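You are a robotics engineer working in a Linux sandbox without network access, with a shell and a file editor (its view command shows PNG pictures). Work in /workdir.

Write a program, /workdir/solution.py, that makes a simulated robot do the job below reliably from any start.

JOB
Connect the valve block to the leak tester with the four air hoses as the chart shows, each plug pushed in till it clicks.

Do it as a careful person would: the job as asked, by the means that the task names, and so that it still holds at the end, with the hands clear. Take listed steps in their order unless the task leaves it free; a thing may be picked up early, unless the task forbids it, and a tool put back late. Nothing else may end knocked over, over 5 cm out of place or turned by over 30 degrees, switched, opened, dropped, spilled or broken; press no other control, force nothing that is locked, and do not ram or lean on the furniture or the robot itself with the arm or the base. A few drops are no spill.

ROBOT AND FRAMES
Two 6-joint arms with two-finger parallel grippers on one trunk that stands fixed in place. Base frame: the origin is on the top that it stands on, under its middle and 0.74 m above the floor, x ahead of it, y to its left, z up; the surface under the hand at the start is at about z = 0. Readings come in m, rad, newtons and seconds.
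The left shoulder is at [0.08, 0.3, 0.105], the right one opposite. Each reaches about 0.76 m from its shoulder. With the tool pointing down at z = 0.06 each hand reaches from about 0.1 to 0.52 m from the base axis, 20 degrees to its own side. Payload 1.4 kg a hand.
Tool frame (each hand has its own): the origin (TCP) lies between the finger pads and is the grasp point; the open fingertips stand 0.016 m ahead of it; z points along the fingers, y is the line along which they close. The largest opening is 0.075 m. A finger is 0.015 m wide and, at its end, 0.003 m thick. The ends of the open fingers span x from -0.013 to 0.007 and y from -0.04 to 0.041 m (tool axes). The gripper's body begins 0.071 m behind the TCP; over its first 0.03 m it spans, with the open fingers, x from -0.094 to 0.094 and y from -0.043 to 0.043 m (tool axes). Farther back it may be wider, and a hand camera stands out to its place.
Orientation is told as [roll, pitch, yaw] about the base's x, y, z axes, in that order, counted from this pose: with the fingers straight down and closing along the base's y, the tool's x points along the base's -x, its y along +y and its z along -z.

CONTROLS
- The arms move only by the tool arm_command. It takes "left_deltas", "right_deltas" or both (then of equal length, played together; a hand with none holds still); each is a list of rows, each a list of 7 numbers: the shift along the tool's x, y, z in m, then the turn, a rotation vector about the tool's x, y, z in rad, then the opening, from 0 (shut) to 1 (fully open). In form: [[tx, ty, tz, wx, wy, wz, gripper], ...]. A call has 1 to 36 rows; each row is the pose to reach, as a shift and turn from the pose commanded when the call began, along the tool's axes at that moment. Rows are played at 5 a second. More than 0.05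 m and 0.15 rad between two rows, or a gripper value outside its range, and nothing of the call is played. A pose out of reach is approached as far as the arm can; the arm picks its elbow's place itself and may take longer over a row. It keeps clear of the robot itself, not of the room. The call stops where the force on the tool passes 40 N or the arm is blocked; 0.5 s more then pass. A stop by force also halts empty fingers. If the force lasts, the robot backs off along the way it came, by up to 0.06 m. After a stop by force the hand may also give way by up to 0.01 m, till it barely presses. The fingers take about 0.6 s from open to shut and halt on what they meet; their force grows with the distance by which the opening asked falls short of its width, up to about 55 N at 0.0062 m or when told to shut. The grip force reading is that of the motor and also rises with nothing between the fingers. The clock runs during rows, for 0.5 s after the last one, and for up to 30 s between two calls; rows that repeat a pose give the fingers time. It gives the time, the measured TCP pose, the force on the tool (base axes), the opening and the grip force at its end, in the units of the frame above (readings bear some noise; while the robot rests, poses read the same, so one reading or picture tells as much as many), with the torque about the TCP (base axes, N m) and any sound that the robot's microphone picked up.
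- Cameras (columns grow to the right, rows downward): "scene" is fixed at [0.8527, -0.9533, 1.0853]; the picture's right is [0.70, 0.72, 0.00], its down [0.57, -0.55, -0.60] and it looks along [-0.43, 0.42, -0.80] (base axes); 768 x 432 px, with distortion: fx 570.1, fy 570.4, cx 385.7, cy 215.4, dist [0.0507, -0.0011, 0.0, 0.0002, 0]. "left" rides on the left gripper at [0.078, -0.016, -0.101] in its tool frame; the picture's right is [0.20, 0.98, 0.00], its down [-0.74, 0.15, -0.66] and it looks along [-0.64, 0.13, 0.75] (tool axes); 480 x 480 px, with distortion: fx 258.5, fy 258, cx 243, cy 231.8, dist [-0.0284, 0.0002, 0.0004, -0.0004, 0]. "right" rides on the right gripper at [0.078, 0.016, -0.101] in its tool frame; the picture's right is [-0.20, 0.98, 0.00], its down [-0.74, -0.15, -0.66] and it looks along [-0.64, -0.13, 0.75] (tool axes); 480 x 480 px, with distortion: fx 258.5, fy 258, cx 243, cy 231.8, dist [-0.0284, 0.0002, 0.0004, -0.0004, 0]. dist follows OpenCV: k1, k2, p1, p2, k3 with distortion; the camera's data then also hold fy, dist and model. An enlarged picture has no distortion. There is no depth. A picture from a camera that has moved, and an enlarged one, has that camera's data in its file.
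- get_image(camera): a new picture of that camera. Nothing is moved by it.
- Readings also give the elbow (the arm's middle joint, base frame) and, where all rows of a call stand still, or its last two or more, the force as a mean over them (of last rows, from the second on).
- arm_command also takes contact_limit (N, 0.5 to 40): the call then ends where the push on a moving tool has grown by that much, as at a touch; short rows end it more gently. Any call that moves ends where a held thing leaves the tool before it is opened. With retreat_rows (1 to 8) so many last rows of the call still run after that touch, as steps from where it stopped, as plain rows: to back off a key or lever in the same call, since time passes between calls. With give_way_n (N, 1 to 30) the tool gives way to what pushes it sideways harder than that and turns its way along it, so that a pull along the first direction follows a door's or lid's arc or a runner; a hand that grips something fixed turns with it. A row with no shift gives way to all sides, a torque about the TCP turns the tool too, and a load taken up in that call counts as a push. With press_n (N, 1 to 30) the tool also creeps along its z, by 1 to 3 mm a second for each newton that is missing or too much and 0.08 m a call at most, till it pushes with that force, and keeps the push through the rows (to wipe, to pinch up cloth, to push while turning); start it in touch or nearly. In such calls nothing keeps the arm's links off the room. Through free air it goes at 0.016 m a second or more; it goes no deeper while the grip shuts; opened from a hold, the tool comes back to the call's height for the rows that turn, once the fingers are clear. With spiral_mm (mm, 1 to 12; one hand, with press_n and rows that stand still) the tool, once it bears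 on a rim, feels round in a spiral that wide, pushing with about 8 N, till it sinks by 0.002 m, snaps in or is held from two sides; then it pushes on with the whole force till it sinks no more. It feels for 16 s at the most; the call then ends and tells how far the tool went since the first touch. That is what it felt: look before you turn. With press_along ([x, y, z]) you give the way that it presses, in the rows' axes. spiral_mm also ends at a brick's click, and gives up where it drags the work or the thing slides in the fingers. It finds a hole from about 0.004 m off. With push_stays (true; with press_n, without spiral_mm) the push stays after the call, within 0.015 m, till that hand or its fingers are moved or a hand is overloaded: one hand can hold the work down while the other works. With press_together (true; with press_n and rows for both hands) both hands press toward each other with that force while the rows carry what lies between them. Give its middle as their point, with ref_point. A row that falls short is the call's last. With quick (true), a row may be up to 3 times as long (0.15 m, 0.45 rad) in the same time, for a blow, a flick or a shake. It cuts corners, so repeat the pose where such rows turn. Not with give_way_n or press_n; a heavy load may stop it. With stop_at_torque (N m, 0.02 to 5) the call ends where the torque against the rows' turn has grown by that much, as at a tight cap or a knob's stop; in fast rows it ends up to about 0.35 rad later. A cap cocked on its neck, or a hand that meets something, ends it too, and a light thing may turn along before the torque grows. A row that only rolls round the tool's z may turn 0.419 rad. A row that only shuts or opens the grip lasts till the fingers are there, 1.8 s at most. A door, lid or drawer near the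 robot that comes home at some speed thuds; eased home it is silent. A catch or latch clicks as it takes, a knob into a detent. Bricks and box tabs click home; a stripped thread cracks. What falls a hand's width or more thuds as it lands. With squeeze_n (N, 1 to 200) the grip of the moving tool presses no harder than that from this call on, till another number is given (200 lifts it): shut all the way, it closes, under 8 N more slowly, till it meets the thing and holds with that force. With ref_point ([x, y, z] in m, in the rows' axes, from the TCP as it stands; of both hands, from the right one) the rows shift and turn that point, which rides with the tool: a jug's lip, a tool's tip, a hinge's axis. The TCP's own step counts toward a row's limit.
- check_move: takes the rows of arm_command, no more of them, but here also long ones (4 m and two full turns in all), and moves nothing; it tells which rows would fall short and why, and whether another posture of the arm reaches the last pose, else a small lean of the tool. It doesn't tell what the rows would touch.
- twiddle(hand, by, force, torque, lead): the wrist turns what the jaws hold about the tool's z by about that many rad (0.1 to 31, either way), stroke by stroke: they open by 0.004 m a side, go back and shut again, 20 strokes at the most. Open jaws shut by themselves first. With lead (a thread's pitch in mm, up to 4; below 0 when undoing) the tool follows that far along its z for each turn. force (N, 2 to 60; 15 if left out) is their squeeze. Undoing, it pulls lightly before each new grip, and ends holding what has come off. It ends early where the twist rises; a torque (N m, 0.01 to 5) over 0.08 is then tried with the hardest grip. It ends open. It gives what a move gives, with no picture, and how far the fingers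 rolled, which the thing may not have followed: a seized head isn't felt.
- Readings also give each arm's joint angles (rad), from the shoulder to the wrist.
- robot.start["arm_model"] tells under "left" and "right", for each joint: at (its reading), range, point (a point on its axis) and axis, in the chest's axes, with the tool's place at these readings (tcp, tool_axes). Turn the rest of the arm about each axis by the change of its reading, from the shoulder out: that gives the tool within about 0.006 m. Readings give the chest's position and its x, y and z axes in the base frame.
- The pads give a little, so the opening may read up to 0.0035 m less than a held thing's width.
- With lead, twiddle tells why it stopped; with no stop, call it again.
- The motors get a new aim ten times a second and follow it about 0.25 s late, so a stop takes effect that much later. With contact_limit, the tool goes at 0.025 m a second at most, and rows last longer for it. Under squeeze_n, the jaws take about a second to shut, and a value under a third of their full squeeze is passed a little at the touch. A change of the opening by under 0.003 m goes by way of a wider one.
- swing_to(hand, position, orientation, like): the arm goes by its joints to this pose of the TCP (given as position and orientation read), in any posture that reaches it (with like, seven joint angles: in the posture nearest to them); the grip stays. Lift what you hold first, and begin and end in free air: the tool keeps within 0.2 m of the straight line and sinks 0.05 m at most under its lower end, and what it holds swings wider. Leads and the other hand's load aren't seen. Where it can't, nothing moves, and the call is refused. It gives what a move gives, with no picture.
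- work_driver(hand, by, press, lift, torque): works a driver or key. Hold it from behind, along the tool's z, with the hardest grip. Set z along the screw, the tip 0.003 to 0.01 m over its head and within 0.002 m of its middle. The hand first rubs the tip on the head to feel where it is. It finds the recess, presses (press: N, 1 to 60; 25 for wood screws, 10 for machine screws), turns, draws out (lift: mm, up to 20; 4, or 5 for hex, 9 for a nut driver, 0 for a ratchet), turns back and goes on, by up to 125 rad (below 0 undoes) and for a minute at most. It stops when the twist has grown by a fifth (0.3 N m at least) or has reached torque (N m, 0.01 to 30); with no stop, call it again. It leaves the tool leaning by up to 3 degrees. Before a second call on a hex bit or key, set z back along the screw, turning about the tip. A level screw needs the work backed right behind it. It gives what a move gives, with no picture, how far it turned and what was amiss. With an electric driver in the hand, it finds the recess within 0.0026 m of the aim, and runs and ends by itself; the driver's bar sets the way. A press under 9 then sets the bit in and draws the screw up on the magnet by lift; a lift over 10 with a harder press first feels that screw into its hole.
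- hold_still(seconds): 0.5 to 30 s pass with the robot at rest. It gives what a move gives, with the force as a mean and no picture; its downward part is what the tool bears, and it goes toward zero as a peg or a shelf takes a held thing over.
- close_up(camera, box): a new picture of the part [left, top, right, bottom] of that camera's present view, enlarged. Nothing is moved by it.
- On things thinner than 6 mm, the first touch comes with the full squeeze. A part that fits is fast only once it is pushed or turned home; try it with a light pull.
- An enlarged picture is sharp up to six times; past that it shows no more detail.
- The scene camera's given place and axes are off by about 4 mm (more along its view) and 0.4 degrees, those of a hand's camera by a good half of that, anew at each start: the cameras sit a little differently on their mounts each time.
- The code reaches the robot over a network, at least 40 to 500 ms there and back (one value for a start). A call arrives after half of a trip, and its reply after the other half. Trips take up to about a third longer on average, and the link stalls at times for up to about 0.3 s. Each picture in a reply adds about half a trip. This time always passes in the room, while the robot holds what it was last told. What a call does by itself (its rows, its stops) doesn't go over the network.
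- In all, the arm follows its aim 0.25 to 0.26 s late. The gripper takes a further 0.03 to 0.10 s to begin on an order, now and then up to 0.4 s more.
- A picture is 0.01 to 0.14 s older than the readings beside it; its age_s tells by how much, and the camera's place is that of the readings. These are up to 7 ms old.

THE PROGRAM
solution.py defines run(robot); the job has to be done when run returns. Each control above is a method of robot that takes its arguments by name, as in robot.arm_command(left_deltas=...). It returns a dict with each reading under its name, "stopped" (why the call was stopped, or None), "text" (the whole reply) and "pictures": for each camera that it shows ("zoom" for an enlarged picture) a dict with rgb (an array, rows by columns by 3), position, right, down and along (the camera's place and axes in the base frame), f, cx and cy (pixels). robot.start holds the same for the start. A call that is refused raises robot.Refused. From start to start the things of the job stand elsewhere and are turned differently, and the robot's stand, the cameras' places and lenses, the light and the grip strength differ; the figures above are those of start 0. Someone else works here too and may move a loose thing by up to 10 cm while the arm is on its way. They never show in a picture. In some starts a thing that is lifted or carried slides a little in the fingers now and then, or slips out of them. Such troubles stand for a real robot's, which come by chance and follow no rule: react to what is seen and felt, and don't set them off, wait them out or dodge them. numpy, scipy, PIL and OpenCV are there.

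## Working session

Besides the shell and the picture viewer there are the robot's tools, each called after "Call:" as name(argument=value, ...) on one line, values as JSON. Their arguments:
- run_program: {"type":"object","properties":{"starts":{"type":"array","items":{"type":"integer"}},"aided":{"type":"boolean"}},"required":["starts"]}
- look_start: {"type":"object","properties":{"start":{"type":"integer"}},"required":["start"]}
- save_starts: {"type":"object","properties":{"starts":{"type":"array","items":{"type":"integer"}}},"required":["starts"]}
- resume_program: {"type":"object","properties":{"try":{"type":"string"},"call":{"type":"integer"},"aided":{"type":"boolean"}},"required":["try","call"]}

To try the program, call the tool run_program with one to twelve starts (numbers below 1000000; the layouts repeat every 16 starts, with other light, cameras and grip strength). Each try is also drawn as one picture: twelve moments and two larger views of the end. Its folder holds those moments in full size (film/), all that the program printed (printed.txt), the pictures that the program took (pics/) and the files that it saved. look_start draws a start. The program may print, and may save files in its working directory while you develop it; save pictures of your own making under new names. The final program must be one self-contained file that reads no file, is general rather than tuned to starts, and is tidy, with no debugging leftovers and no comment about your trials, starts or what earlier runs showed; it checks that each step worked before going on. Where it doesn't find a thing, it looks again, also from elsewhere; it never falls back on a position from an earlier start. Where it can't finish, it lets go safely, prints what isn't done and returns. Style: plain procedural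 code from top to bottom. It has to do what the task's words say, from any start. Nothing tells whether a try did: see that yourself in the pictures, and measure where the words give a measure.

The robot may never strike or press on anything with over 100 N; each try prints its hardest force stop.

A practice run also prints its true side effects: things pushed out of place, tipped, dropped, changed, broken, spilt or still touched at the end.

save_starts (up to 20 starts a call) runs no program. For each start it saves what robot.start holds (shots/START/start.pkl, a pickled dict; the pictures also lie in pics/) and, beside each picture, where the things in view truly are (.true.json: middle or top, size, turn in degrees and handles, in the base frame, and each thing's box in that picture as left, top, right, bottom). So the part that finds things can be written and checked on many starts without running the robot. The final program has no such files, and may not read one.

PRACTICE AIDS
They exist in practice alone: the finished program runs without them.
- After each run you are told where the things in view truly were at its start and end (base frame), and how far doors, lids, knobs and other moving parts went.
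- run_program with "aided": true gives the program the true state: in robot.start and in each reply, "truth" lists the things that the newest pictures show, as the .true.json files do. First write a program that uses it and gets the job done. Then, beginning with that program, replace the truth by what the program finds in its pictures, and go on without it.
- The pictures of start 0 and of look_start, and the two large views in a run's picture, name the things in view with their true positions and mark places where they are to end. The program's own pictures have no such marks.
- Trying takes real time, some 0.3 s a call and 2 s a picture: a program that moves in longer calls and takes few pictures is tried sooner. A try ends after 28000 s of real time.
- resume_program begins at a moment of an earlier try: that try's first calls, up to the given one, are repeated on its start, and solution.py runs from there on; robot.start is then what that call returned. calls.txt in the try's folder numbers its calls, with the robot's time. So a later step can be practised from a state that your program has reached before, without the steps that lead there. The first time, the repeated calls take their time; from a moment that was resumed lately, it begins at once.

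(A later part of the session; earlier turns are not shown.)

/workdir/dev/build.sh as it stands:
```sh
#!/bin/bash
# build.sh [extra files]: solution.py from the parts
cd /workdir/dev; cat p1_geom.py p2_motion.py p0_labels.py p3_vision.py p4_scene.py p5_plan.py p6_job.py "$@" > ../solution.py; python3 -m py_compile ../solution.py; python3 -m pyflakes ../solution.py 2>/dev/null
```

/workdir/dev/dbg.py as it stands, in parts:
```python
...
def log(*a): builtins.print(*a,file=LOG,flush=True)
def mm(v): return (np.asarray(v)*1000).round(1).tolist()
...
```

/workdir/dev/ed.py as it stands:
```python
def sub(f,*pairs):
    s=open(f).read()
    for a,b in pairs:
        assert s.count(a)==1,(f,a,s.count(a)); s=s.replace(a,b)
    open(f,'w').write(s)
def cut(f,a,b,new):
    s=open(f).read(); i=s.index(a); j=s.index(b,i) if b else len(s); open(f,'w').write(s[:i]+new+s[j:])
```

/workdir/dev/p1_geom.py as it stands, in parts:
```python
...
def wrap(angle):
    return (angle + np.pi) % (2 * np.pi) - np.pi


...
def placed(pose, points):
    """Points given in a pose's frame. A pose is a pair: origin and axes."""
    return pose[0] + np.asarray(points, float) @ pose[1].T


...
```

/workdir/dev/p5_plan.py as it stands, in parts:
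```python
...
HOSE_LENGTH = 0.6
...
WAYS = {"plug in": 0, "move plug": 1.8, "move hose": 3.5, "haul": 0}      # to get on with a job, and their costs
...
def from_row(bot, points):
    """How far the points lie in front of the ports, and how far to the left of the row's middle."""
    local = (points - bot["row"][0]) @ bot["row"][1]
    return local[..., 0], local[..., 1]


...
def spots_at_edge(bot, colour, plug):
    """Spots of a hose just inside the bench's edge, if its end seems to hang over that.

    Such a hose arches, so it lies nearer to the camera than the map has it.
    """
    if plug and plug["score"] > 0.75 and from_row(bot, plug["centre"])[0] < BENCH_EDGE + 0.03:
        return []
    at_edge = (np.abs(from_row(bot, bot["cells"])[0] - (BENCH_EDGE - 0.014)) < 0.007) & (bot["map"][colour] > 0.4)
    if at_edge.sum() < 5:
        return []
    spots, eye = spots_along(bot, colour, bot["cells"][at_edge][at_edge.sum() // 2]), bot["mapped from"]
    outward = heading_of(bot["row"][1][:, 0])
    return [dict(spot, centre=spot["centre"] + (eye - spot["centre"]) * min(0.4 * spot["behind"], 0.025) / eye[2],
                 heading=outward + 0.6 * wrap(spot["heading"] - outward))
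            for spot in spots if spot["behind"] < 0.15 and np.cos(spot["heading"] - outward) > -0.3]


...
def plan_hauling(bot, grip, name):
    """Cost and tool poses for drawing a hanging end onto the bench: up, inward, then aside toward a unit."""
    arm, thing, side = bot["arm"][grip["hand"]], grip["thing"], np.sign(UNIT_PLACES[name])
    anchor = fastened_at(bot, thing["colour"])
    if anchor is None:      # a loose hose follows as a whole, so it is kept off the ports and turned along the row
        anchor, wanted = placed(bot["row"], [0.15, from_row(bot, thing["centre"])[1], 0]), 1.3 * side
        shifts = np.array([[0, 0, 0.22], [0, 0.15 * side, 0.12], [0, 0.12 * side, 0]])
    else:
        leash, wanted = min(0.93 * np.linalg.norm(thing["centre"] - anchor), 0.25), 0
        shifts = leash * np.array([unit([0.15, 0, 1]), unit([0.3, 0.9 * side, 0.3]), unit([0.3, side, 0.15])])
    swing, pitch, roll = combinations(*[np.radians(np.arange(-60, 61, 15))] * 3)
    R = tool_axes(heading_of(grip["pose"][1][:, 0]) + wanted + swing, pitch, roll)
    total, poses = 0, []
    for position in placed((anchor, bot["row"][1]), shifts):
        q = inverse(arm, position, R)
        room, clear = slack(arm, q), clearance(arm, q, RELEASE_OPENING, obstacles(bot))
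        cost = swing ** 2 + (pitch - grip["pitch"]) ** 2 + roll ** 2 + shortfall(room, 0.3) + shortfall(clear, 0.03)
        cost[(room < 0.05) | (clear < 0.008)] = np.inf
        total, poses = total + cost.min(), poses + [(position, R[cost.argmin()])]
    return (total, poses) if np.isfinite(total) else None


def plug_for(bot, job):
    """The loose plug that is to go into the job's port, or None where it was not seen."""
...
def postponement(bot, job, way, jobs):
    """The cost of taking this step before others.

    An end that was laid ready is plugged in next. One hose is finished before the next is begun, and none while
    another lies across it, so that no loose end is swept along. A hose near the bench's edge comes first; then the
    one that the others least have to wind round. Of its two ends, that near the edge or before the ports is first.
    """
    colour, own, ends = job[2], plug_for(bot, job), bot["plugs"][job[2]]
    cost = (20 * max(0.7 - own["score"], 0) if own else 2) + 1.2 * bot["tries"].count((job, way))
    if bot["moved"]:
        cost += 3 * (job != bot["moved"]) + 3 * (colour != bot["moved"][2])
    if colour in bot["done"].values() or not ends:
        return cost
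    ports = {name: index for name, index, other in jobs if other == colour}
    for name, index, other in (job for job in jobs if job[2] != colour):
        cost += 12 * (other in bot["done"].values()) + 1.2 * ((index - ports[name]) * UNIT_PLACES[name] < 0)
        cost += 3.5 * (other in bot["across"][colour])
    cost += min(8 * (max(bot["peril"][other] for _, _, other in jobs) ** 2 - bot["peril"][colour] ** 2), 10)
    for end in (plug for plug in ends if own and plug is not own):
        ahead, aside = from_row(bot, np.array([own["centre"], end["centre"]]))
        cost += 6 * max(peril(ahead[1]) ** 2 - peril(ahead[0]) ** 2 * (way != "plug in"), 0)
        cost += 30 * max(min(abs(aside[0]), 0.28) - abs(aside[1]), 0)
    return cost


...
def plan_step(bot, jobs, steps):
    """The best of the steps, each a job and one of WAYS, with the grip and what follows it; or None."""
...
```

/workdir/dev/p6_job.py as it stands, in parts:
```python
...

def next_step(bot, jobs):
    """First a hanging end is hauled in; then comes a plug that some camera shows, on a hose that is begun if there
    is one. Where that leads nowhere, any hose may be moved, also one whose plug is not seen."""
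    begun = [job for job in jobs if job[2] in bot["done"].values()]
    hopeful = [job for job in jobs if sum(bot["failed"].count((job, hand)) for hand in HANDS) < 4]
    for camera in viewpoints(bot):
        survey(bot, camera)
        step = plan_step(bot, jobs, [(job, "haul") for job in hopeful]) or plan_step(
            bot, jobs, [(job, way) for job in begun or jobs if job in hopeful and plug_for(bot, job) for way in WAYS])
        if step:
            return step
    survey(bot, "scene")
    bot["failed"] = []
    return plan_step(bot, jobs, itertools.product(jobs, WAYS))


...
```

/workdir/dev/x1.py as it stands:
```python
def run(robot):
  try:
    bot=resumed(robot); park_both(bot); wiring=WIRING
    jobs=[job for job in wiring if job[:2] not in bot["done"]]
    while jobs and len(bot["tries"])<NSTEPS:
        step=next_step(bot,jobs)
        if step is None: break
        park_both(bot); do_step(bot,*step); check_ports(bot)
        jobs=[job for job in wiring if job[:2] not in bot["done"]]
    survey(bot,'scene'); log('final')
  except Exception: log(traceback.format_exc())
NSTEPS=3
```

```bash
cd /workdir/dev && cat > fix12.py <<'E'
from ed import *
sub('p5_plan.py',
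('''                 heading=outward + 0.6 * wrap(spot["heading"] - outward))
''','''                 heading=outward + 0.6 * wrap(spot["heading"] - outward),
                 hanging=HOSE_LENGTH - spots[-1]["behind"] + spot["behind"])
'''),
('''        shifts = np.array([[0, 0, 0.22], [0, 0.15 * side, 0.12], [0, 0.12 * side, 0]])
''','''        height = np.clip(thing["hanging"], 0.22, 0.35)
        shifts = height * np.array([[0, 0, 1], [0, 0.7 * side, 0.55], [0, 0.55 * side, 0]])
'''),
('''        cost += 3.5 * (other in bot["across"][colour])
''','''        cost += 8 * (other in bot["across"][colour] and colour not in bot["across"][other])
'''),
('''    An end that was laid ready is plugged in next. One hose is finished before the next is begun, and none while
    another lies across it, so that no loose end is swept along. A hose near the bench's edge comes first; then the
    one that the others least have to wind round. Of its two ends, that near the edge or before the ports is first.
''','''    An end that was laid ready is plugged in next. A hose that is begun comes before a new one. Of new ones, the
    uppermost is first; then one near the bench's edge; then the one that the others least have to wind round.
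    Of its two ends, that near the edge or before the ports is first.
'''))
cut('p6_job.py','def next_step','    hopeful =','''def due_jobs(bot, jobs):
    """The jobs to choose from: those that finish a hose, if there are any.

    But its loop, as it forms, would sweep the end of a hose that lies across it off the bench; that goes in first.
    """
    swept = {job: [other for other in jobs if other[0] == job[0] and other[2] in bot["across"][job[2]]]
             for job in jobs if job[2] in bot["done"].values()}
    return [job for job in swept if not swept[job]] or sum(swept.values(), []) or jobs


def next_step(bot, jobs):
    """First a hanging end is hauled in; then comes a plug that is due and that some camera shows.

    Where that leads nowhere, any hose may be moved, also one whose plug is not seen.
    """
''')
sub('p6_job.py',('''        step = plan_step(bot, jobs, [(job, "haul") for job in hopeful]) or plan_step(
            bot, jobs, [(job, way) for job in begun or jobs if job in hopeful and plug_for(bot, job) for way in WAYS])
''','''        due = [job for job in due_jobs(bot, jobs) if job in hopeful and plug_for(bot, job)]
        step = plan_step(bot, jobs, itertools.product(hopeful, ["haul"])) \\
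            or plan_step(bot, jobs, itertools.product(due, WAYS))
'''))
E
python3 fix12.py; ./build.sh; awk 'length>120{print FILENAME": "FNR": "length}' p[0-6]*.py; ./st.sh 030_start{81,90,122,83,88,95} | cut -c1-130; grep -h '^survey scene' ../runs/030_start81/log.txt | sed 's/[rygb]([^)]*) \?//g' | head -12
```

```text
== 030_start81
 1 t1 r plug l c1.80 (535,-91,83) b00 [83 -35 20]>293,64,140,-35,0 g OK t=60 =35
 2 t1 r in r c0.20 (289,70,135) b00 [135 3 10]>10 g P OK t=107 =77
 3 v2 r in r c0.90 (450,-710,253) b00 [243 3 -15]>-12 g P OK t=155 =121
 4 v4 g in r c1.00 (534,-579,274) b00 [259 3 -15]>-10 g P OK t=201 =163
 5 t2 g plug l c0.21 (406,2,133) b00 [133 -10 0]>276,76,140,-10,0 g OK t=232 =187
 6 t2 g in r c0.27 (269,84,141) b00 [136 3 5]>14 g P OK t=280 =231
 7 t4 y haul r c0.95 (602,-218,4) b02 [184 -30 10]>465,-98,238,-30,0 g OK t=314 =251
 8 t4 y in l c0.20 (518,41,53) b00 [54 3 10]>-29 g P OK t=362 =293
 9 v3 y in r c0.12 (460,-608,257) b00 [252 3 -5]>-12 g P OK t=410 =337
10 v1 b in r c0.91 (370,-506,268) b00 [263 3 15]>-12 g P OK t=456 =380
11 t3 b in l c0.15 (381,30,109) b00 [104 3 5]>-35 g P OK t=504 =425
== 030_start90
 1 t1 r plug l c1.31 (541,-40,81) b00 [81 -25 20]>274,88,140,-25,0 g OK t=71 =37
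 2 t1 r in r c0.20 (281,89,131) b00 [131 3 10]>12 g P OK t=126 =77
 3 v2 r hose r c0.40 (424,-280,-78) b22 [102 0 0]>438,-504,40,0,18 g OK t=165 =98
 4 v2 r plug r c0.72 (429,-704,272) b00 [92 -25 10]>371,-647,60,-25,0 g OK t=200 =118
 5 v2 r in r c0.04 (368,-638,241) b00 [242 3 -0]>-12 g P OK t=258 =162
 6 v3 y hose r c0.38 (542,-427,-66) b16 [114 -15 10]>510,-400,60,-15,18 g OK t=296 =182
 7 v3 y in r c0.06 (456,-564,239) b00 [240 3 -5]>-12 g P OK t=352 =223
 8 t4 y plug r c0.06 (300,-38,119) b00 [300 5 0]>272,75,320,5,0 g OK t=389 =242
 9 t4 y in l c0.01 (284,81,133) b00 [133 3 0]>-27 g P OK t=447 =286
10 t2 g plug l c0.39 (535,84,105) b00 [105 -15 10]>275,87,160,-15,0 g OK t=487 =311
11 v1 b in r c0.16 (331,-592,251) b00 [241 3 0]>-12 g P OK t=542 =354
12 t3 b hose r c0.20 (334,-18,105) b04 [296 0 -5]>312,-1,340,0,0 g OK t=580 =373
13 t3 b in l c0.16 (294,35,126) b00 [131 3 -5]>-35 g P OK t=639 =419
14 v4 g hose r c0.51 (432,-384,-131) b09 [229 5 0]>474,-479,240,5,-18 {stopped in row 1 (right hand): the held } g!0.0017 FAIL t=6
15 t2 g in r c1.15 (339,74,135) b00 [125 3 15]>14 g P OK t=725 =478
16 v4 g in r c2.17 (420,-481,241) b00 [237 3 5]>-7 g P OK t=784 =522
== 030_start122
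 1 t1 r plug l c1.52 (542,-56,81) b00 [81 -30 20]>294,57,140,-30,0 g OK t=63 =39
 2 t1 r in r c0.11 (295,49,131) b00 [126 3 5]>10 g P OK t=108 =80
 3 v2 r in r c6.10 (508,-522,289) b00 [264 3 -5]>-12 g P OK t=157 =124
 4 v1 b in r c0.27 (332,-608,255) b00 [245 3 5]>-12 g P OK t=206 =166
 5 t3 b in l c1.45 (334,-6,101) b00 [116 3 0]>-37 g P OK t=253 =212
 6 v4 g hose r c0.00 (450,-377,-144) b12 [216 0 0]>494,-463,240,0,-18 g OK t=283 =232
 7 t2 g plug l c0.29 (504,44,96) b00 [96 -10 10]>277,70,140,-10,0 g OK t=322 =257
 8 t4 y plug l c0.97 (364,-124,150) b00 [150 -15 -20]>356,70,120,-15,0 g OK t=353 =278
 9 v4 g in r c0.43 (487,-405,276) b00 [276 3 0]>-10 g P OK t=402 =324
10 t2 g in r c0.60 (275,138,126) b00 [136 3 15]>14 g P OK t=451 =368
11 t4 y hose r c3.00 (524,-142,46) b16 [227 -35 0]>384,-106,280,-21,0 nosight FAIL t=474 =382
12 t4 y hose r c3.01 (524,-142,46) b16 [227 -35 0]>384,-106,280,-21,0 g OK t=509 =402
13 t4 y in l c0.01 (322,30,128) b00 [128 3 0]>-29 g P OK t=556 =447
14 v3 y plug r c0.02 (382,-523,298) b00 [118 0 0]>392,-592,60,0,0 g OK t=589 =469
15 v3 y in r c1.93 (399,-549,285) b00 [260 3 10]>-12 g g P OK t=652 =517
== 030_start83
 1 v4 g in r c0.13 (507,-480,272) b00 [267 3 0]>-10 g P OK t=80 =56
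 2 t2 g plug l c0.27 (460,135,107) b00 [107 0 0]>281,64,140,0,0 g OK t=114 =78
 3 t2 g in r c0.26 (287,63,143) b00 [133 3 5]>12 g P OK t=169 =121
 4 t3 b in l c0.01 (338,106,88) b00 [88 3 0]>-37 g g P OK t=234 =174
 5 v1 b in r c1.00 (302,-623,248) b00 [228 3 10]>-12 g P OK t=284 =215
 6 v2 r in r c0.48 (434,-566,264) b00 [254 3 5]>-12 g P OK t=337 =261
 7 t1 r plug l c0.11 (434,35,94) b00 [94 -5 0]>280,33,120,-5,0 g OK t=370 =282
 8 t1 r in r c0.02 (286,33,122) b00 [122 3 0]>7 g P OK t=425 =329
 9 v3 y plug r c0.72 (511,-621,286) b00 [107 -25 10]>399,-620,40,-25,18 g OK t=466 =351
10 v3 y in r c0.22 (418,-628,257) b00 [247 3 -0]>-12 g P OK t=517 =394
11 t4 y plug l c0.63 (459,-68,111) b00 [112 -25 5]>378,66,120,-25,0 g OK t=550 =415
12 t4 y plug l c0.40 (422,-74,131) b00 [131 -20 0]>339,21,140,-20,0 g OK t=581 =436
13 t4 y hose l c0.53 (434,-96,135) b04 [135 -25 0]>371,-7,140,-25,0 g OK t=616 =460
14 t4 y plug l c0.21 (405,-39,124) b00 [124 -15 0]>339,20,140,-15,0 g OK t=647 =481
15 t4 y hose l c0.53 (438,-84,133) b04 [133 -25 0]>371,-7,140,-25,0 g OK t=681 =504
16 t4 y in l c0.81 (385,-13,117) b00 [108 3 15]>-32 g P OK t=754 =563
== 030_start88
 1 t1 r hose r c0.24 (538,-189,82) b08 [83 15 0]>335,-34,140,-14,0 g OK t=70 =34
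 2 t1 r in r c0.21 (278,26,129) b00 [139 3 5]>7 g P OK t=120 =73
 3 v2 r hose r c0.03 (422,-557,-92) b10 [87 -5 0]>361,-582,60,-5,0 g OK t=153 =92
 4 v2 r in r c5.05 (338,-684,241) b00 [237 3 0]>-12 g!0.0 FAIL t=176 =107
 5 v2 r hose r c0.26 (348,-645,-130) b04 [230 0 0]>314,-608,200,0,0 g OK t=206 =126
 6 v2 r in r c0.01 (284,-634,206) b00 [206 3 0]>-12 g P OK t=254 =167
 7 v4 g in r c0.05 (322,-667,241) b00 [237 3 0]>-10 g P OK t=303 =208
 8 t2 g hose r c1.67 (460,-135,78) b08 [88 20 5]>335,22,140,6,18 g OK t=338 =228
 9 t2 g in r c1.38 (306,93,114) b00 [129 3 15]>12 g P OK t=391 =272
10 v1 b in r c0.01 (482,-486,266) b00 [266 3 0]>-10 g P OK t=444 =317
11 t3 b plug l c0.08 (367,-50,129) b00 [129 -10 0]>331,5,140,-10,0 g OK t=472 =336
12 t3 b in l c1.82 (339,-58,129) b00 [154 3 -20]>-37 g P OK t=529 =387
13 t4 y in l c0.20 (396,-3,92) b00 [92 3 10]>-29 g P OK t=583 =431
14 v3 y in r c0.02 (370,-634,247) b00 [247 3 -0]>-12 g P OK t=638 =480
== 030_start95
 1 v4 g in r c0.93 (502,-644,259) b00 [249 3 -20]>-12 g P OK t=73 =58
 2 t2 g plug l c0.19 (494,76,126) b00 [126 -15 -0]>278,69,140,-15,0 g OK t=101 =79
 3 t2 g in r c0.20 (283,69,144) b00 [144 3 10]>17 g P OK t=148 =121
 4 v2 r hose r c0.23 (518,-455,-78) b30 [272 5 -5]>547,-433,220,5,-36 g OK t=183 =140
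 5 t1 r in r c2.44 (534,-144,117) b00 [103 3 20]>10 g P OK t=230 =184
 6 v2 r plug r c1.30 (461,-745,244) b00 [244 15 -20]>320,-662,220,15,0 g OK t=262 =207
 7 v2 r in r c0.01 (314,-679,223) b00 [223 3 0]>-12 g P OK t=309 =254
 8 t3 b in l c0.59 (465,-24,77) b00 [67 3 15]>-37 g P OK t=367 =311
 9 v1 b plug r c2.03 (396,-692,270) b00 [90 -15 10]>315,-636,60,-15,0 g!0.0 FAIL t=393 =329
10 v1 b in r c1.67 (417,-696,272) b00 [247 3 -10]>-12 g g P OK t=448 =381
11 v3 y in r c1.70 (373,-721,268) b00 [243 3 -5]>-12 g g P! P OK t=587 =558
12 t4 y plug r c0.05 (343,-59,101) b00 [281 0 -5]>294,12,320,0,0 g OK t=618 =577
13 t4 y in l c0.45 (305,-2,119) b00 [135 3 -5]>-29 g P OK t=665 =622
survey scene g<ry
survey scene y<r g<y b<r
survey scene y<r g<ry
survey scene y<r g<ry
survey scene y<rg g<y
survey scene y<rg g<y b<g
survey scene y<rg b<rg
survey scene y<rg
survey scene y<rg b<r
survey scene 
survey scene b<ryg
survey scene
```

Call:
save_starts(starts=[92])

```text
shots/92: start.pkl, pics/000_scene.true.json, pics/000_right.true.json, pics/000_left.true.json
```

```bash
cd /workdir/dev && python3 mkres.py 030_start92 128 && sed -i 's/^NSTEPS=.*/NSTEPS=3/' x1.py && ./build.sh dbg.py res.py x1.py; ./step.sh 030_start95 11 0 | cut -c1-100 | head -75
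```

```text
054_s {('valve', 3): 'green', ('tester', 1): 'green'}
plan_step (((valve,2,yellow),plug in),right,cost 1.70 op 0.041,yellow [373.3,-720.9] 268 deg 0.83 b0
  168_r sight yellow [373.1,-704.1] 268 deg 0.95 b0.00 (true,y,[374.0,-715.0,8.0],90)
  169_r sight yellow [374.7,-702.2] 268 deg 0.93 b0.00 (true,y,[374.0,-715.0,8.0],90)
  grip_on_bench True 0.014 dz [-1.6,-1.8,2.5] F [-0.1,-0.1,0.6]
 take True
  170_rz gripped_plug tip [38.0,-1.8,12.9] pitch 4.9 ahead 24.1
  grip_on_bench True 0.0143 dz [-1.8,1.6,1.1] F [1.1,-0.4,8.3]
  171_rz gripped_plug tip [38.1,-1.0,6.5] pitch -4.6 ahead 22.2
  172_rz gripped_plug tip [37.3,-2.8,8.4] pitch -3.2 ahead 22.2
  173 [21.1,-9.4,1.9] u[0.4,0.9,0.1] T362,-400,48 80
  174 [8.1,-1.4,1.3] u[0.8,1.6,0.2] T349,-391,46 82
  175 [2.7,1.1,0.6] u[0.8,1.7,0.2] T343,-389,45 82
  176 [2.4,1.2,-0.4] u[0.8,1.7,-0.1] T343,-389,44 82
  177 [5.0,0.3,0.7] u[0.4,1.5,-0.1] T345,-389,45 82
 line_up True
  178 [-1.8,-0.5,0.7] u[0.6,2.1,-0.1] T339,-390,45 82
  179 [-1.9,-1.0,0.7] u[0.6,2.2,-0.1] T339,-391,45 81
  180 [-1.9,-1.3,-0.1] u[0.6,2.0,-0.1] T339,-391,45 81
  181 [-1.9,-1.4,-0.1] u[0.6,2.0,0.1] T339,-391,45 81
  182 [-1.9,-1.4,-0.2] u[0.6,2.0,0.1] T339,-391,45 81
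  183 [-1.8,-1.4,-0.2] u[0.7,2.1,0.1] T339,-391,45 81
  184 [-1.7,-1.4,-0.2] u[0.7,2.1,0.1] T339,-391,45 81
  185 [-1.7,-1.4,-0.2] u[0.7,2.1,0.1] T339,-391,45 81
  186 [-2.2,-1.4,-0.3] u[0.7,2.0,0.0] T338,-391,46 79
  187 [-2.2,-1.3,-0.3] u[0.7,2.4,-0.1] T338,-391,46 79
  188 [-2.5,-1.3,-0.1] u[0.8,2.4,-0.3] T338,-391,46 79
  189 [-2.3,-1.0,-0.1] u[0.8,2.4,0.1] T338,-390,47 79
  190 [-2.3,-0.3,0.7] u[0.8,2.6,0.1] T338,-390,48 79
  191 [-2.4,-0.3,0.9] u[0.9,2.6,0.1] T338,-389,48 79
  192 [-2.4,-0.2,1.0] u[0.9,2.7,0.1] T338,-389,48 80
  193 [-2.3,-0.2,1.0] u[0.9,2.6,0.1] T338,-389,48 80
  194 [-2.2,-0.1,1.0] u[0.9,2.7,0.1] T338,-389,48 80
  195 [-2.2,-0.1,0.9] u[0.9,2.6,0.1] T338,-389,48 80
  196 [-2.1,-0.1,0.7] u[0.9,2.6,0.1] T338,-389,47 80
  197 [-2.3,1.1,-7.7] u[0.8,1.3,0.0] T339,-388,40 79
  198 [-2.2,1.4,-8.3] u[0.7,1.9,-0.1] T339,-388,39 78
  199 [-3.0,1.6,-8.5] u[0.7,1.1,-0.4] T339,-388,39 78
  200 [-2.1,0.7,-7.0] u[0.8,1.6,0.1] T339,-387,39 78
  201 [-2.2,3.5,-5.9] u[0.8,1.5,0.1] T339,-384,40 79
  202 [-1.8,3.9,-3.8] u[0.7,2.0,0.1] T339,-384,42 79
  203 [-1.5,4.1,-1.7] u[0.8,2.3,-0.2] T339,-383,44 79
  204 [-1.5,4.0,-0.8] u[0.7,2.4,-0.2] T339,-384,45 79
  205 [-1.6,3.8,-0.3] u[0.6,2.3,-0.2] T339,-384,45 80
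  206 [-1.5,1.8,0.3] u[0.6,2.4,-0.1] T339,-386,46 79
  207 [-1.5,1.5,0.4] u[0.6,2.4,-0.1] T339,-386,46 79
  208 [-2.0,-1.1,-1.0] u[0.5,2.0,-0.2] T339,-389,45 79
  209 [-2.1,-1.7,-1.1] u[0.6,2.3,-0.2] T339,-389,45 78
  210 [-2.1,-2.1,-1.1] u[0.7,2.6,-0.2] T339,-390,45 78
  211 [-2.2,-1.1,0.8] u[0.6,2.4,-0.1] T338,-392,46 79
  212 [-2.2,-1.3,0.9] u[0.6,2.3,-0.1] T338,-392,46 79
  213 [-2.2,-1.3,0.7] u[0.6,2.3,-0.1] T338,-392,46 79
  214 [-2.1,-1.3,0.6] u[0.6,2.3,0.1] T338,-392,46 79
  215 [-2.0,-1.3,0.7] u[0.6,2.4,0.1] T338,-392,46 79
  216 [-2.1,-1.2,0.7] u[0.6,2.3,0.1] T338,-392,46 79
  217 [-2.1,-1.1,0.8] u[0.6,2.3,0.1] T338,-391,46 80
  218 [-2.1,-1.0,0.8] u[0.7,2.1,0.1] T338,-391,46 80
  219 [-2.3,-0.9,-6.8] u[0.7,1.5,-0.0] T339,-391,39 78
  220 [-2.3,-0.8,-7.0] u[0.7,1.7,-0.3] T339,-391,39 78
  221 [-2.6,-0.7,-7.1] u[0.7,1.8,-0.3] T339,-391,39 78
  222 [-2.0,-1.8,-4.7] u[0.7,1.8,0.1] T339,-391,40 78
  223 [-1.8,0.1,-2.2] u[0.7,1.9,0.1] T339,-389,42 79
  224 [-1.9,1.1,-0.8] u[0.7,2.1,0.1] T339,-388,43 79
  225 [-1.8,1.3,-0.5] u[0.7,2.2,0.1] T339,-388,44 79
  226 [-1.8,1.3,-0.3] u[0.7,2.1,-0.1] T339,-388,44 79
  227 [-1.8,1.3,-0.0] u[0.7,2.2,-0.2] T339,-388,44 79
  228 [-1.9,1.3,0.1] u[0.7,2.1,-0.2] T339,-388,44 79
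  229 [-1.8,1.0,0.4] u[0.6,2.2,-0.2] T339,-388,44 79
  230 [-2.0,0.6,0.2] u[0.6,2.0,-0.2] T339,-388,44 78
  231 [-2.0,0.3,0.1] u[0.6,2.4,-0.2] T339,-389,44 78
  232 [-2.2,0.3,0.1] u[0.7,2.4,-0.2] T339,-389,44 78
  233 [-2.0,0.2,0.0] u[0.6,1.2,0.1] T339,-389,44 78
 push_home False
  234 [23.9,-5.4,-2.1] u[0.7,1.0,0.2] T365,-394,44 76
  235_rz gripped_plug tip [36.9,-0.3,13.9] pitch 5.7 ahead 23.4
  236 [25.7,6.8,-2.7] u[0.2,2.8,0.0] T365,-385,44 89
```

Call:
resume_program(try="030_start92", call=128, aided=true)

```text
start 92: the program ran to its end; ended at 346 s after 110 calls; force stops 0; side effects: red hose a on the floor; red hose b on the floor; picture: runs/032_start92/film.png
truly, at the start (base frame, m): blue air hose middle [0.408, -0.361, 0.004]; blue hose plug middle [0.448, -0.662, 0.008], turned -178.0 degrees; blue hose plug middle [0.356, -0.06, 0.008], turned -174.0 degrees; red air hose middle [0.485, -0.367, 0.005]; red hose plug middle [0.484, -0.676, 0.008], turned -176.0 degrees; red hose plug middle [0.509, -0.059, 0.008], turned 87.0 degrees; yellow air hose middle [0.418, -0.288, 0.005]; yellow hose plug middle [0.389, -0.593, 0.008], turned -34.0 degrees; yellow hose plug middle [0.405, 0.016, 0.008], turned -154.0 degrees; green air hose middle [0.487, -0.172, 0.004]; green hose plug middle [0.527, -0.474, 0.008], turned -175.0 degrees; green hose plug middle [0.441, 0.129, 0.008], turned -175.0 degrees; hose chart middle [0.08, -0.63, 0.133], turned 94.0 degrees
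truly, at the end (base frame, m): blue air hose middle [0.408, -0.361, 0.004]; blue hose plug middle [0.449, -0.662, 0.008], turned -179.0 degrees; blue hose plug middle [0.356, -0.06, 0.008], turned -174.0 degrees; red air hose middle [0.6, -0.54, -0.736]; red hose plug middle [0.809, -0.329, -0.732], turned -143.0 degrees; yellow air hose middle [0.475, -0.257, 0.022]; yellow hose plug middle [0.325, -0.392, 0.045], turned 90.0 degrees; yellow hose plug middle [0.325, -0.116, 0.045], turned 90.0 degrees; green air hose middle [0.482, -0.276, 0.023]; green hose plug middle [0.325, -0.346, 0.045], turned -92.0 degrees; green hose plug middle [0.325, -0.208, 0.045], turned -88.0 degrees; hose chart middle [0.08, -0.63, 0.133], turned 94.0 degrees
```

```bash
cd /workdir/dev && ./st.sh 032_start92 | cut -c1-150; ./step.sh 032_start92 1 2 | sed 's/ dq .*//' | head -40; ls ../runs/032_start92 | head -20; ls ../runs/032_start92/film ../runs/030_start92/film
```

```text
== 032_start92
 1 t1 r haul r c1.09 (604,-353,12) b02 [183 -30 -5]>468,-198,260,-30,0 g {heard: thud, thud]} OK t=229 =20
 2 t4 y in l c0.24 (409,17,103) b00 [98 3 10]>-29 g P OK t=287 =63
 3 v3 y in r c0.07 (383,-599,244) b00 [244 3 -5]>-12 g P OK t=340 =105
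plan_step (((tester,0,red),haul),right,cost 1.09 op 0.060,red [604.2,-352.7] 12 deg 0.00 b0.02,R(h,p,r)=[183.0,-30.0,-5.0],-> [468.0,-198.1,45.0] R(h,p,r)=[260.0,-30.0,0.
    #7 t=202.8 (5s) arm_c r n=10 [592.5,-350.9,65.4] F [-5.6,0.1,-1.7] op 0.0594
    travel True
    #8 t=206.0 (4s) arm_c r n=11 [603.1,-353.0,20.1] F [1.1,-1.3,2.5] op 0.0594
      nudge miss [-0.4,-1.0,0.6] [-0.5,0.2,0.4]
    #9 t=206.9 (1s) arm_c r n=1 [601.7,-352.9,15.3] F [0.7,-0.8,0.9] op 0.0594
    #10 t=207.9 (1s) arm_c r n=1 [603.3,-352.9,14.6] F [-0.4,-0.2,4.2] op 0.0594
    #11 t=208.8 (3s) arm_c r n=1 [603.3,-350.9,12.2] F [0.5,-0.1,6.2] op 0.012
    #12 t=210.4 (5s) arm_c r n=1 [603.9,-350.7,11.6] F [-1.0,0.3,6.0] op 0.0055
  grip_on_bench True 0.0055 dz [0.5,1.4,-8.0] F [-1.0,0.3,6.0]
 take True
    #13 t=212.4 (7s) arm_c r n=6 [601.4,-350.2,75.1] F [0.1,0.1,-2.2] op 0.0055
      nudge miss [-2.5,0.5,-6.5] [-0.1,1.1,-0.1]
    #14 t=215.5 (11s) arm_c r n=9 [470.8,-356.4,322.4] F [2.7,0.5,2.9] op 0.0055
    travel True
    #15 t=217.9 (7s) arm_c r n=6 [470.4,-155.3,209.2] F [0.6,1.5,1.2] op 0.0055
    travel True
    #16 t=221.1 (9s) arm_c r n=12 [469.1,-197.4,55.2] F [0.0,0.2,1.4] op 0.0055
      nudge miss [1.1,0.7,-1.8] [0.1,-0.2,0.4]
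    #17 t=222.7 (5s) arm_c r n=4 [467.7,-198.6,44.0] F [-0.6,1.1,0.8] op 0.0055
      nudge miss [-0.3,-0.5,-1.0] [-0.1,0.0,-0.3]
    #18 t=223.8 (3s) arm_c r n=1 [468.1,-198.9,43.4] F [0.0,0.3,1.8] op 0.0181
 lay_down None
    #19 t=225.4 (4s) arm_c r n=4 [465.1,-199.9,90.7] F [0.3,1.2,-1.3] op 0.0181 [heard: thud,thud]
!!  [heard: thud,thud]
      nudge miss [-2.9,-0.9,-2.7] [-0.0,0.4,0.0]
    #20 t=229.0 (3s) arm_c r n=12 [235.8,-293.8,201.6] F [0.8,0.7,2.0] op 0.0181
    travel True
do_step True t=229 real=353 call=20
001_s.pkl
001_s.png
002_sz.pkl
002_sz.png
003_sz.pkl
003_sz.png
004_s.pkl
004_s.png
005_sz.pkl
005_sz.png
006_s.pkl
006_s.png
007_sz.pkl
007_sz.png
008_sz.pkl
008_sz.png
009_l.pkl
009_l.png
010_l.pkl
010_l.png
../runs/030_start92/film:
00_0s.png
01_70s.png
02_128s.png
03_192s.png
04_305s.png
05_387s.png
06_493s.png
07_553s.png
08_633s.png
09_678s.png
10_713s.png
11_736s.png

../runs/032_start92/film:
00_0s.png
01_27s.png
02_51s.png
03_74s.png
04_103s.png
05_131s.png
06_164s.png
07_203s.png
08_230s.png
09_287s.png
10_321s.png
11_346s.png
```

```bash
cd /workdir/dev && cat > x3.py <<'E'
_pr=play_route
def play_route(bot,*a,**k):
    r=_pr(bot,*a,**k)
    if FILM[0]:
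        p=bot['robot'].get_image(camera='scene'); FILM[0]+=1
        cv2.imwrite('f%02d.png'%FILM[0],p['pictures']['scene']['rgb'][:,:,::-1]); log('film',FILM[0],[(t['name'][:12],mm(t['centre'])) for t in p.get('truth',[]) if t['name'].startswith('red')])
    return r
FILM=[0]; _ld=lay_down
def lay_down(*a):
    FILM[0]=1; return _ld(*a)
NSTEPS=1
E
./build.sh dbg.py res.py x1.py x3.py; echo
```

```text
(no output)
```

Call:
resume_program(try="030_start92", call=128, aided=true)

```text
start 92: the program ran to its end; ended at 238 s after 32 calls; force stops 0; side effects: red hose a on the floor; red hose b on the floor; picture: runs/033_start92/film.png
truly, at the start (base frame, m): blue air hose middle [0.408, -0.361, 0.004]; blue hose plug middle [0.448, -0.662, 0.008], turned -178.0 degrees; blue hose plug middle [0.356, -0.06, 0.008], turned -174.0 degrees; red air hose middle [0.485, -0.367, 0.005]; red hose plug middle [0.484, -0.676, 0.008], turned -176.0 degrees; red hose plug middle [0.509, -0.059, 0.008], turned 87.0 degrees; yellow air hose middle [0.418, -0.288, 0.005]; yellow hose plug middle [0.389, -0.593, 0.008], turned -34.0 degrees; yellow hose plug middle [0.405, 0.016, 0.008], turned -154.0 degrees; green air hose middle [0.487, -0.172, 0.004]; green hose plug middle [0.527, -0.474, 0.008], turned -175.0 degrees; green hose plug middle [0.441, 0.129, 0.008], turned -175.0 degrees; hose chart middle [0.08, -0.63, 0.133], turned 94.0 degrees
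truly, at the end (base frame, m): blue air hose middle [0.404, -0.366, 0.004]; blue hose plug middle [0.453, -0.672, 0.008], turned -166.0 degrees; blue hose plug middle [0.355, -0.06, 0.008], turned -161.0 degrees; red air hose middle [0.713, -0.264, -0.736]; yellow air hose middle [0.415, -0.289, 0.005]; yellow hose plug middle [0.389, -0.595, 0.008], turned -80.0 degrees; yellow hose plug middle [0.405, 0.016, 0.008], turned -153.0 degrees; green air hose middle [0.482, -0.282, 0.021]; green hose plug middle [0.325, -0.346, 0.045], turned -91.0 degrees; green hose plug middle [0.325, -0.208, 0.045], turned -89.0 degrees; hose chart middle [0.08, -0.63, 0.133], turned 94.0 degrees
```

```bash
cd /workdir/dev && grep '^film' ../runs/033_start92/log.txt | tr -d "'" | sed 's/\.0//g'; python3 - <<'E'
import cv2,glob,numpy as np
fs=sorted(glob.glob('../runs/033_start92/f0*.png'))[:6]
ims=[cv2.imread(f)[0:432,130:700] for f in fs]
cv2.imwrite('../view/a.png',np.vstack([np.hstack(ims[:3]),np.hstack(ims[3:6])]))
E
```

```text
film 2 [(red air hose, [580, -404, -3]), (red hose plu, [461, -595, 8]), (red hose plu, [684, -372, -200])]
film 3 [(red air hose, [471, -340, 209]), (red hose plu, [428, -353, 42]), (red hose plu, [532, -266, 61])]
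film 4 [(red air hose, [506, -182, 124]), (red hose plu, [437, -363, 17]), (red hose plu, [642, -65, -8])]
film 5 [(red air hose, [531, -208, 25]), (red hose plu, [443, -384, 8]), (red hose plu, [685, -36, -41])]
film 6 [(red air hose, [531, -208, 20]), (red hose plu, [443, -384, 8]), (red hose plu, [686, -35, -39])]
film 7 [(red air hose, [713, -264, -735])]
film 8 [(red air hose, [713, -264, -736])]
```

View /workdir/view/a.png

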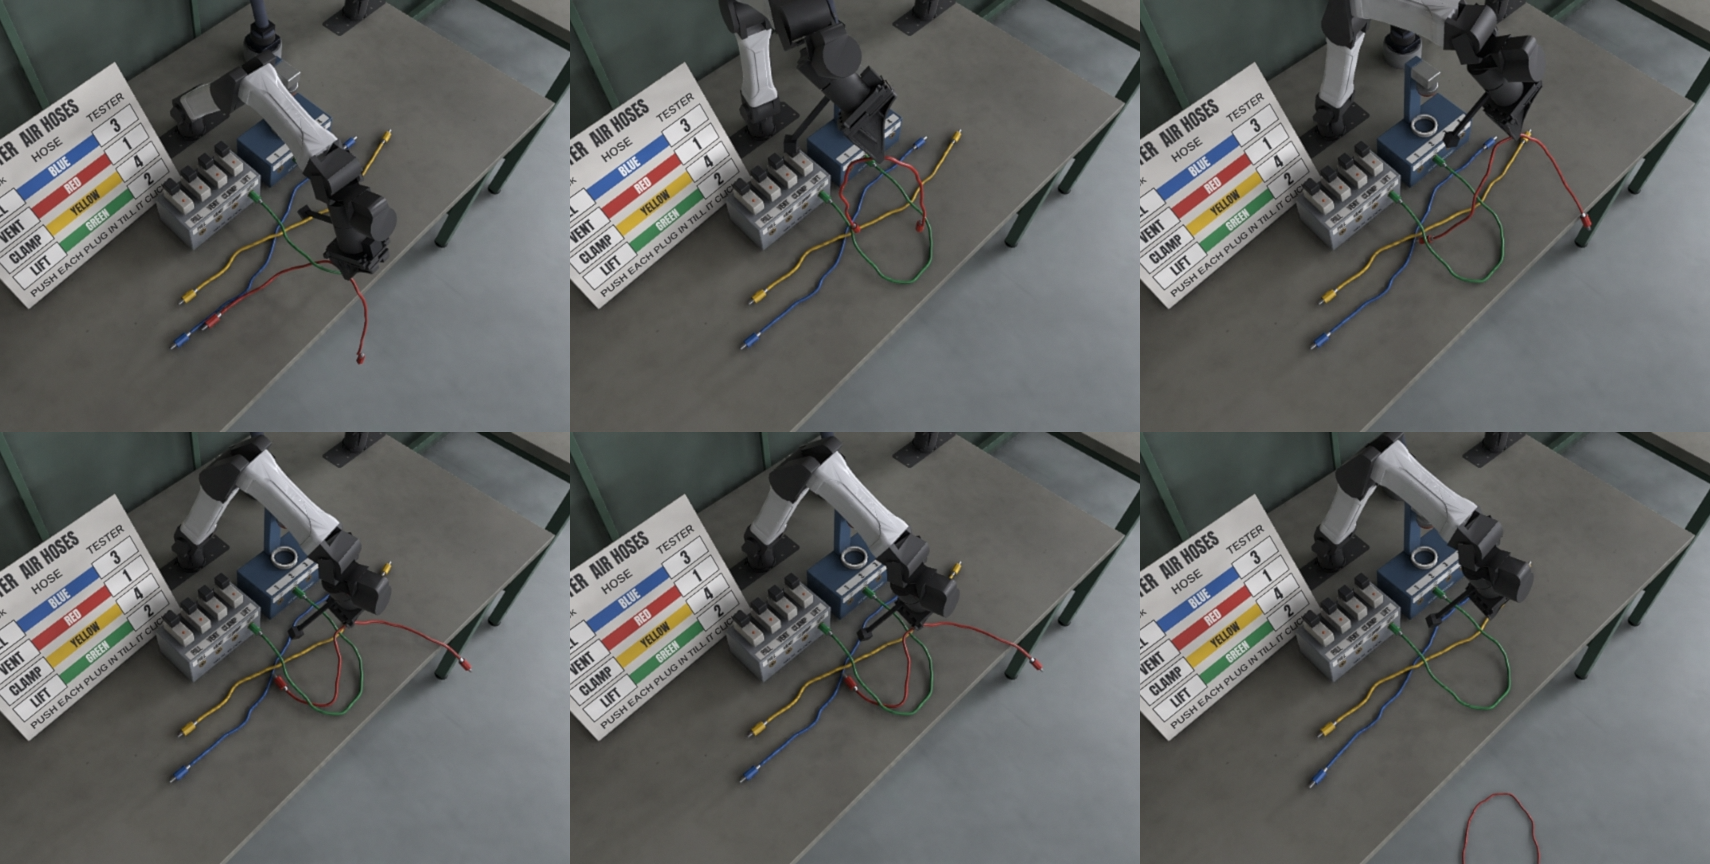

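```bash
cd /workdir/dev && cat > fix13.py <<'E'
from ed import *
cut('p5_plan.py','''    if anchor is None:      # a loose hose''','''    else:
        leash''','''    if anchor is None:      # a loose hose is lifted clear, turned along the row and drawn straight as it comes down
        anchor, wanted = placed(bot["row"], [0.13, from_row(bot, thing["centre"])[1], 0]), 1.85 * side
        height = np.clip(thing["hanging"], 0.22, 0.33)
        shifts = height * np.array([[0, 0, 1], [0, 0.7 * side, 0.7], [0, side, 0]])
''')
E
python3 fix13.py; ./build.sh dbg.py res.py x1.py x3.py; python3 t30.py 030_start92:4
```

```text
((('tester', 0, 'red'), 'haul'), 'right', '1.03', [602.8, -349.4], 16, [186.0, -30.0, -5.0], [([447.3, -348.7, 345.0], [265.0, -15.0, -45.0]), ([448.2, -138.7, 255.0], [280.0, -30.0, -30.0]), ([448.6, -48.7, 45.0], [295.0, -30.0, -15.0])])
   1.3s
```

Call:
resume_program(try="030_start92", call=128, aided=true)

```text
start 92: the program ran to its end; ended at 242 s after 33 calls; force stops 0; side effects: none; picture: runs/034_start92/film.png
truly, at the start (base frame, m): blue air hose middle [0.408, -0.361, 0.004]; blue hose plug middle [0.448, -0.662, 0.008], turned -178.0 degrees; blue hose plug middle [0.356, -0.06, 0.008], turned -174.0 degrees; red air hose middle [0.485, -0.367, 0.005]; red hose plug middle [0.484, -0.676, 0.008], turned -176.0 degrees; red hose plug middle [0.509, -0.059, 0.008], turned 87.0 degrees; yellow air hose middle [0.418, -0.288, 0.005]; yellow hose plug middle [0.389, -0.593, 0.008], turned -34.0 degrees; yellow hose plug middle [0.405, 0.016, 0.008], turned -154.0 degrees; green air hose middle [0.487, -0.172, 0.004]; green hose plug middle [0.527, -0.474, 0.008], turned -175.0 degrees; green hose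 plug middle [0.441, 0.129, 0.008], turned -175.0 degrees; hose chart middle [0.08, -0.63, 0.133], turned 94.0 degrees
truly, at the end (base frame, m): blue air hose middle [0.407, -0.361, 0.004]; blue hose plug middle [0.448, -0.662, 0.008], turned -179.0 degrees; blue hose plug middle [0.356, -0.06, 0.008], turned -173.0 degrees; red air hose middle [0.426, -0.151, 0.021]; red hose plug middle [0.462, -0.39, 0.012], turned 160.0 degrees; red hose plug middle [0.481, -0.192, 0.012], turned 29.0 degrees; yellow air hose middle [0.418, -0.288, 0.005]; yellow hose plug middle [0.389, -0.593, 0.008], turned -34.0 degrees; yellow hose plug middle [0.405, 0.016, 0.008], turned -121.0 degrees; green air hose middle [0.48, -0.286, 0.016]; green hose plug middle [0.325, -0.346, 0.045], turned -92.0 degrees; green hose plug middle [0.325, -0.208, 0.045], turned -87.0 degrees; hose chart middle [0.08, -0.63, 0.133], turned 94.0 degrees
```

```bash
cd /workdir/dev && grep '^film' ../runs/034_start92/log.txt | tr -d "'" | sed 's/\.0//g'; cat > film.py <<'E'
import cv2,glob,sys,numpy as np
fs=sorted(glob.glob('../runs/%s/f0*.png'%sys.argv[1])); fs=[fs[k] for k in (1,2,3,-1)]
ims=[cv2.imread(f)[20:400,230:680] for f in fs]
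cv2.imwrite('../view/a.png',np.hstack(ims))
E
python3 film.py 034_start92
```

```text
film 2 [(red air hose, [583, -397, -6]), (red hose plu, [462, -588, 8]), (red hose plu, [683, -360, -205])]
film 3 [(red air hose, [459, -357, 212]), (red hose plu, [436, -416, 48]), (red hose plu, [514, -294, 54])]
film 4 [(red air hose, [451, -192, 150]), (red hose plu, [449, -367, 34]), (red hose plu, [487, -194, 19])]
film 5 [(red air hose, [450, -143, 29]), (red hose plu, [456, -384, 13]), (red hose plu, [486, -190, 12])]
film 6 [(red air hose, [451, -143, 23]), (red hose plu, [456, -384, 13]), (red hose plu, [486, -190, 12])]
film 7 [(red air hose, [445, -149, 36]), (red hose plu, [457, -389, 12]), (red hose plu, [485, -191, 12])]
film 8 [(red air hose, [426, -151, 21]), (red hose plu, [462, -390, 12]), (red hose plu, [481, -192, 12])]
```

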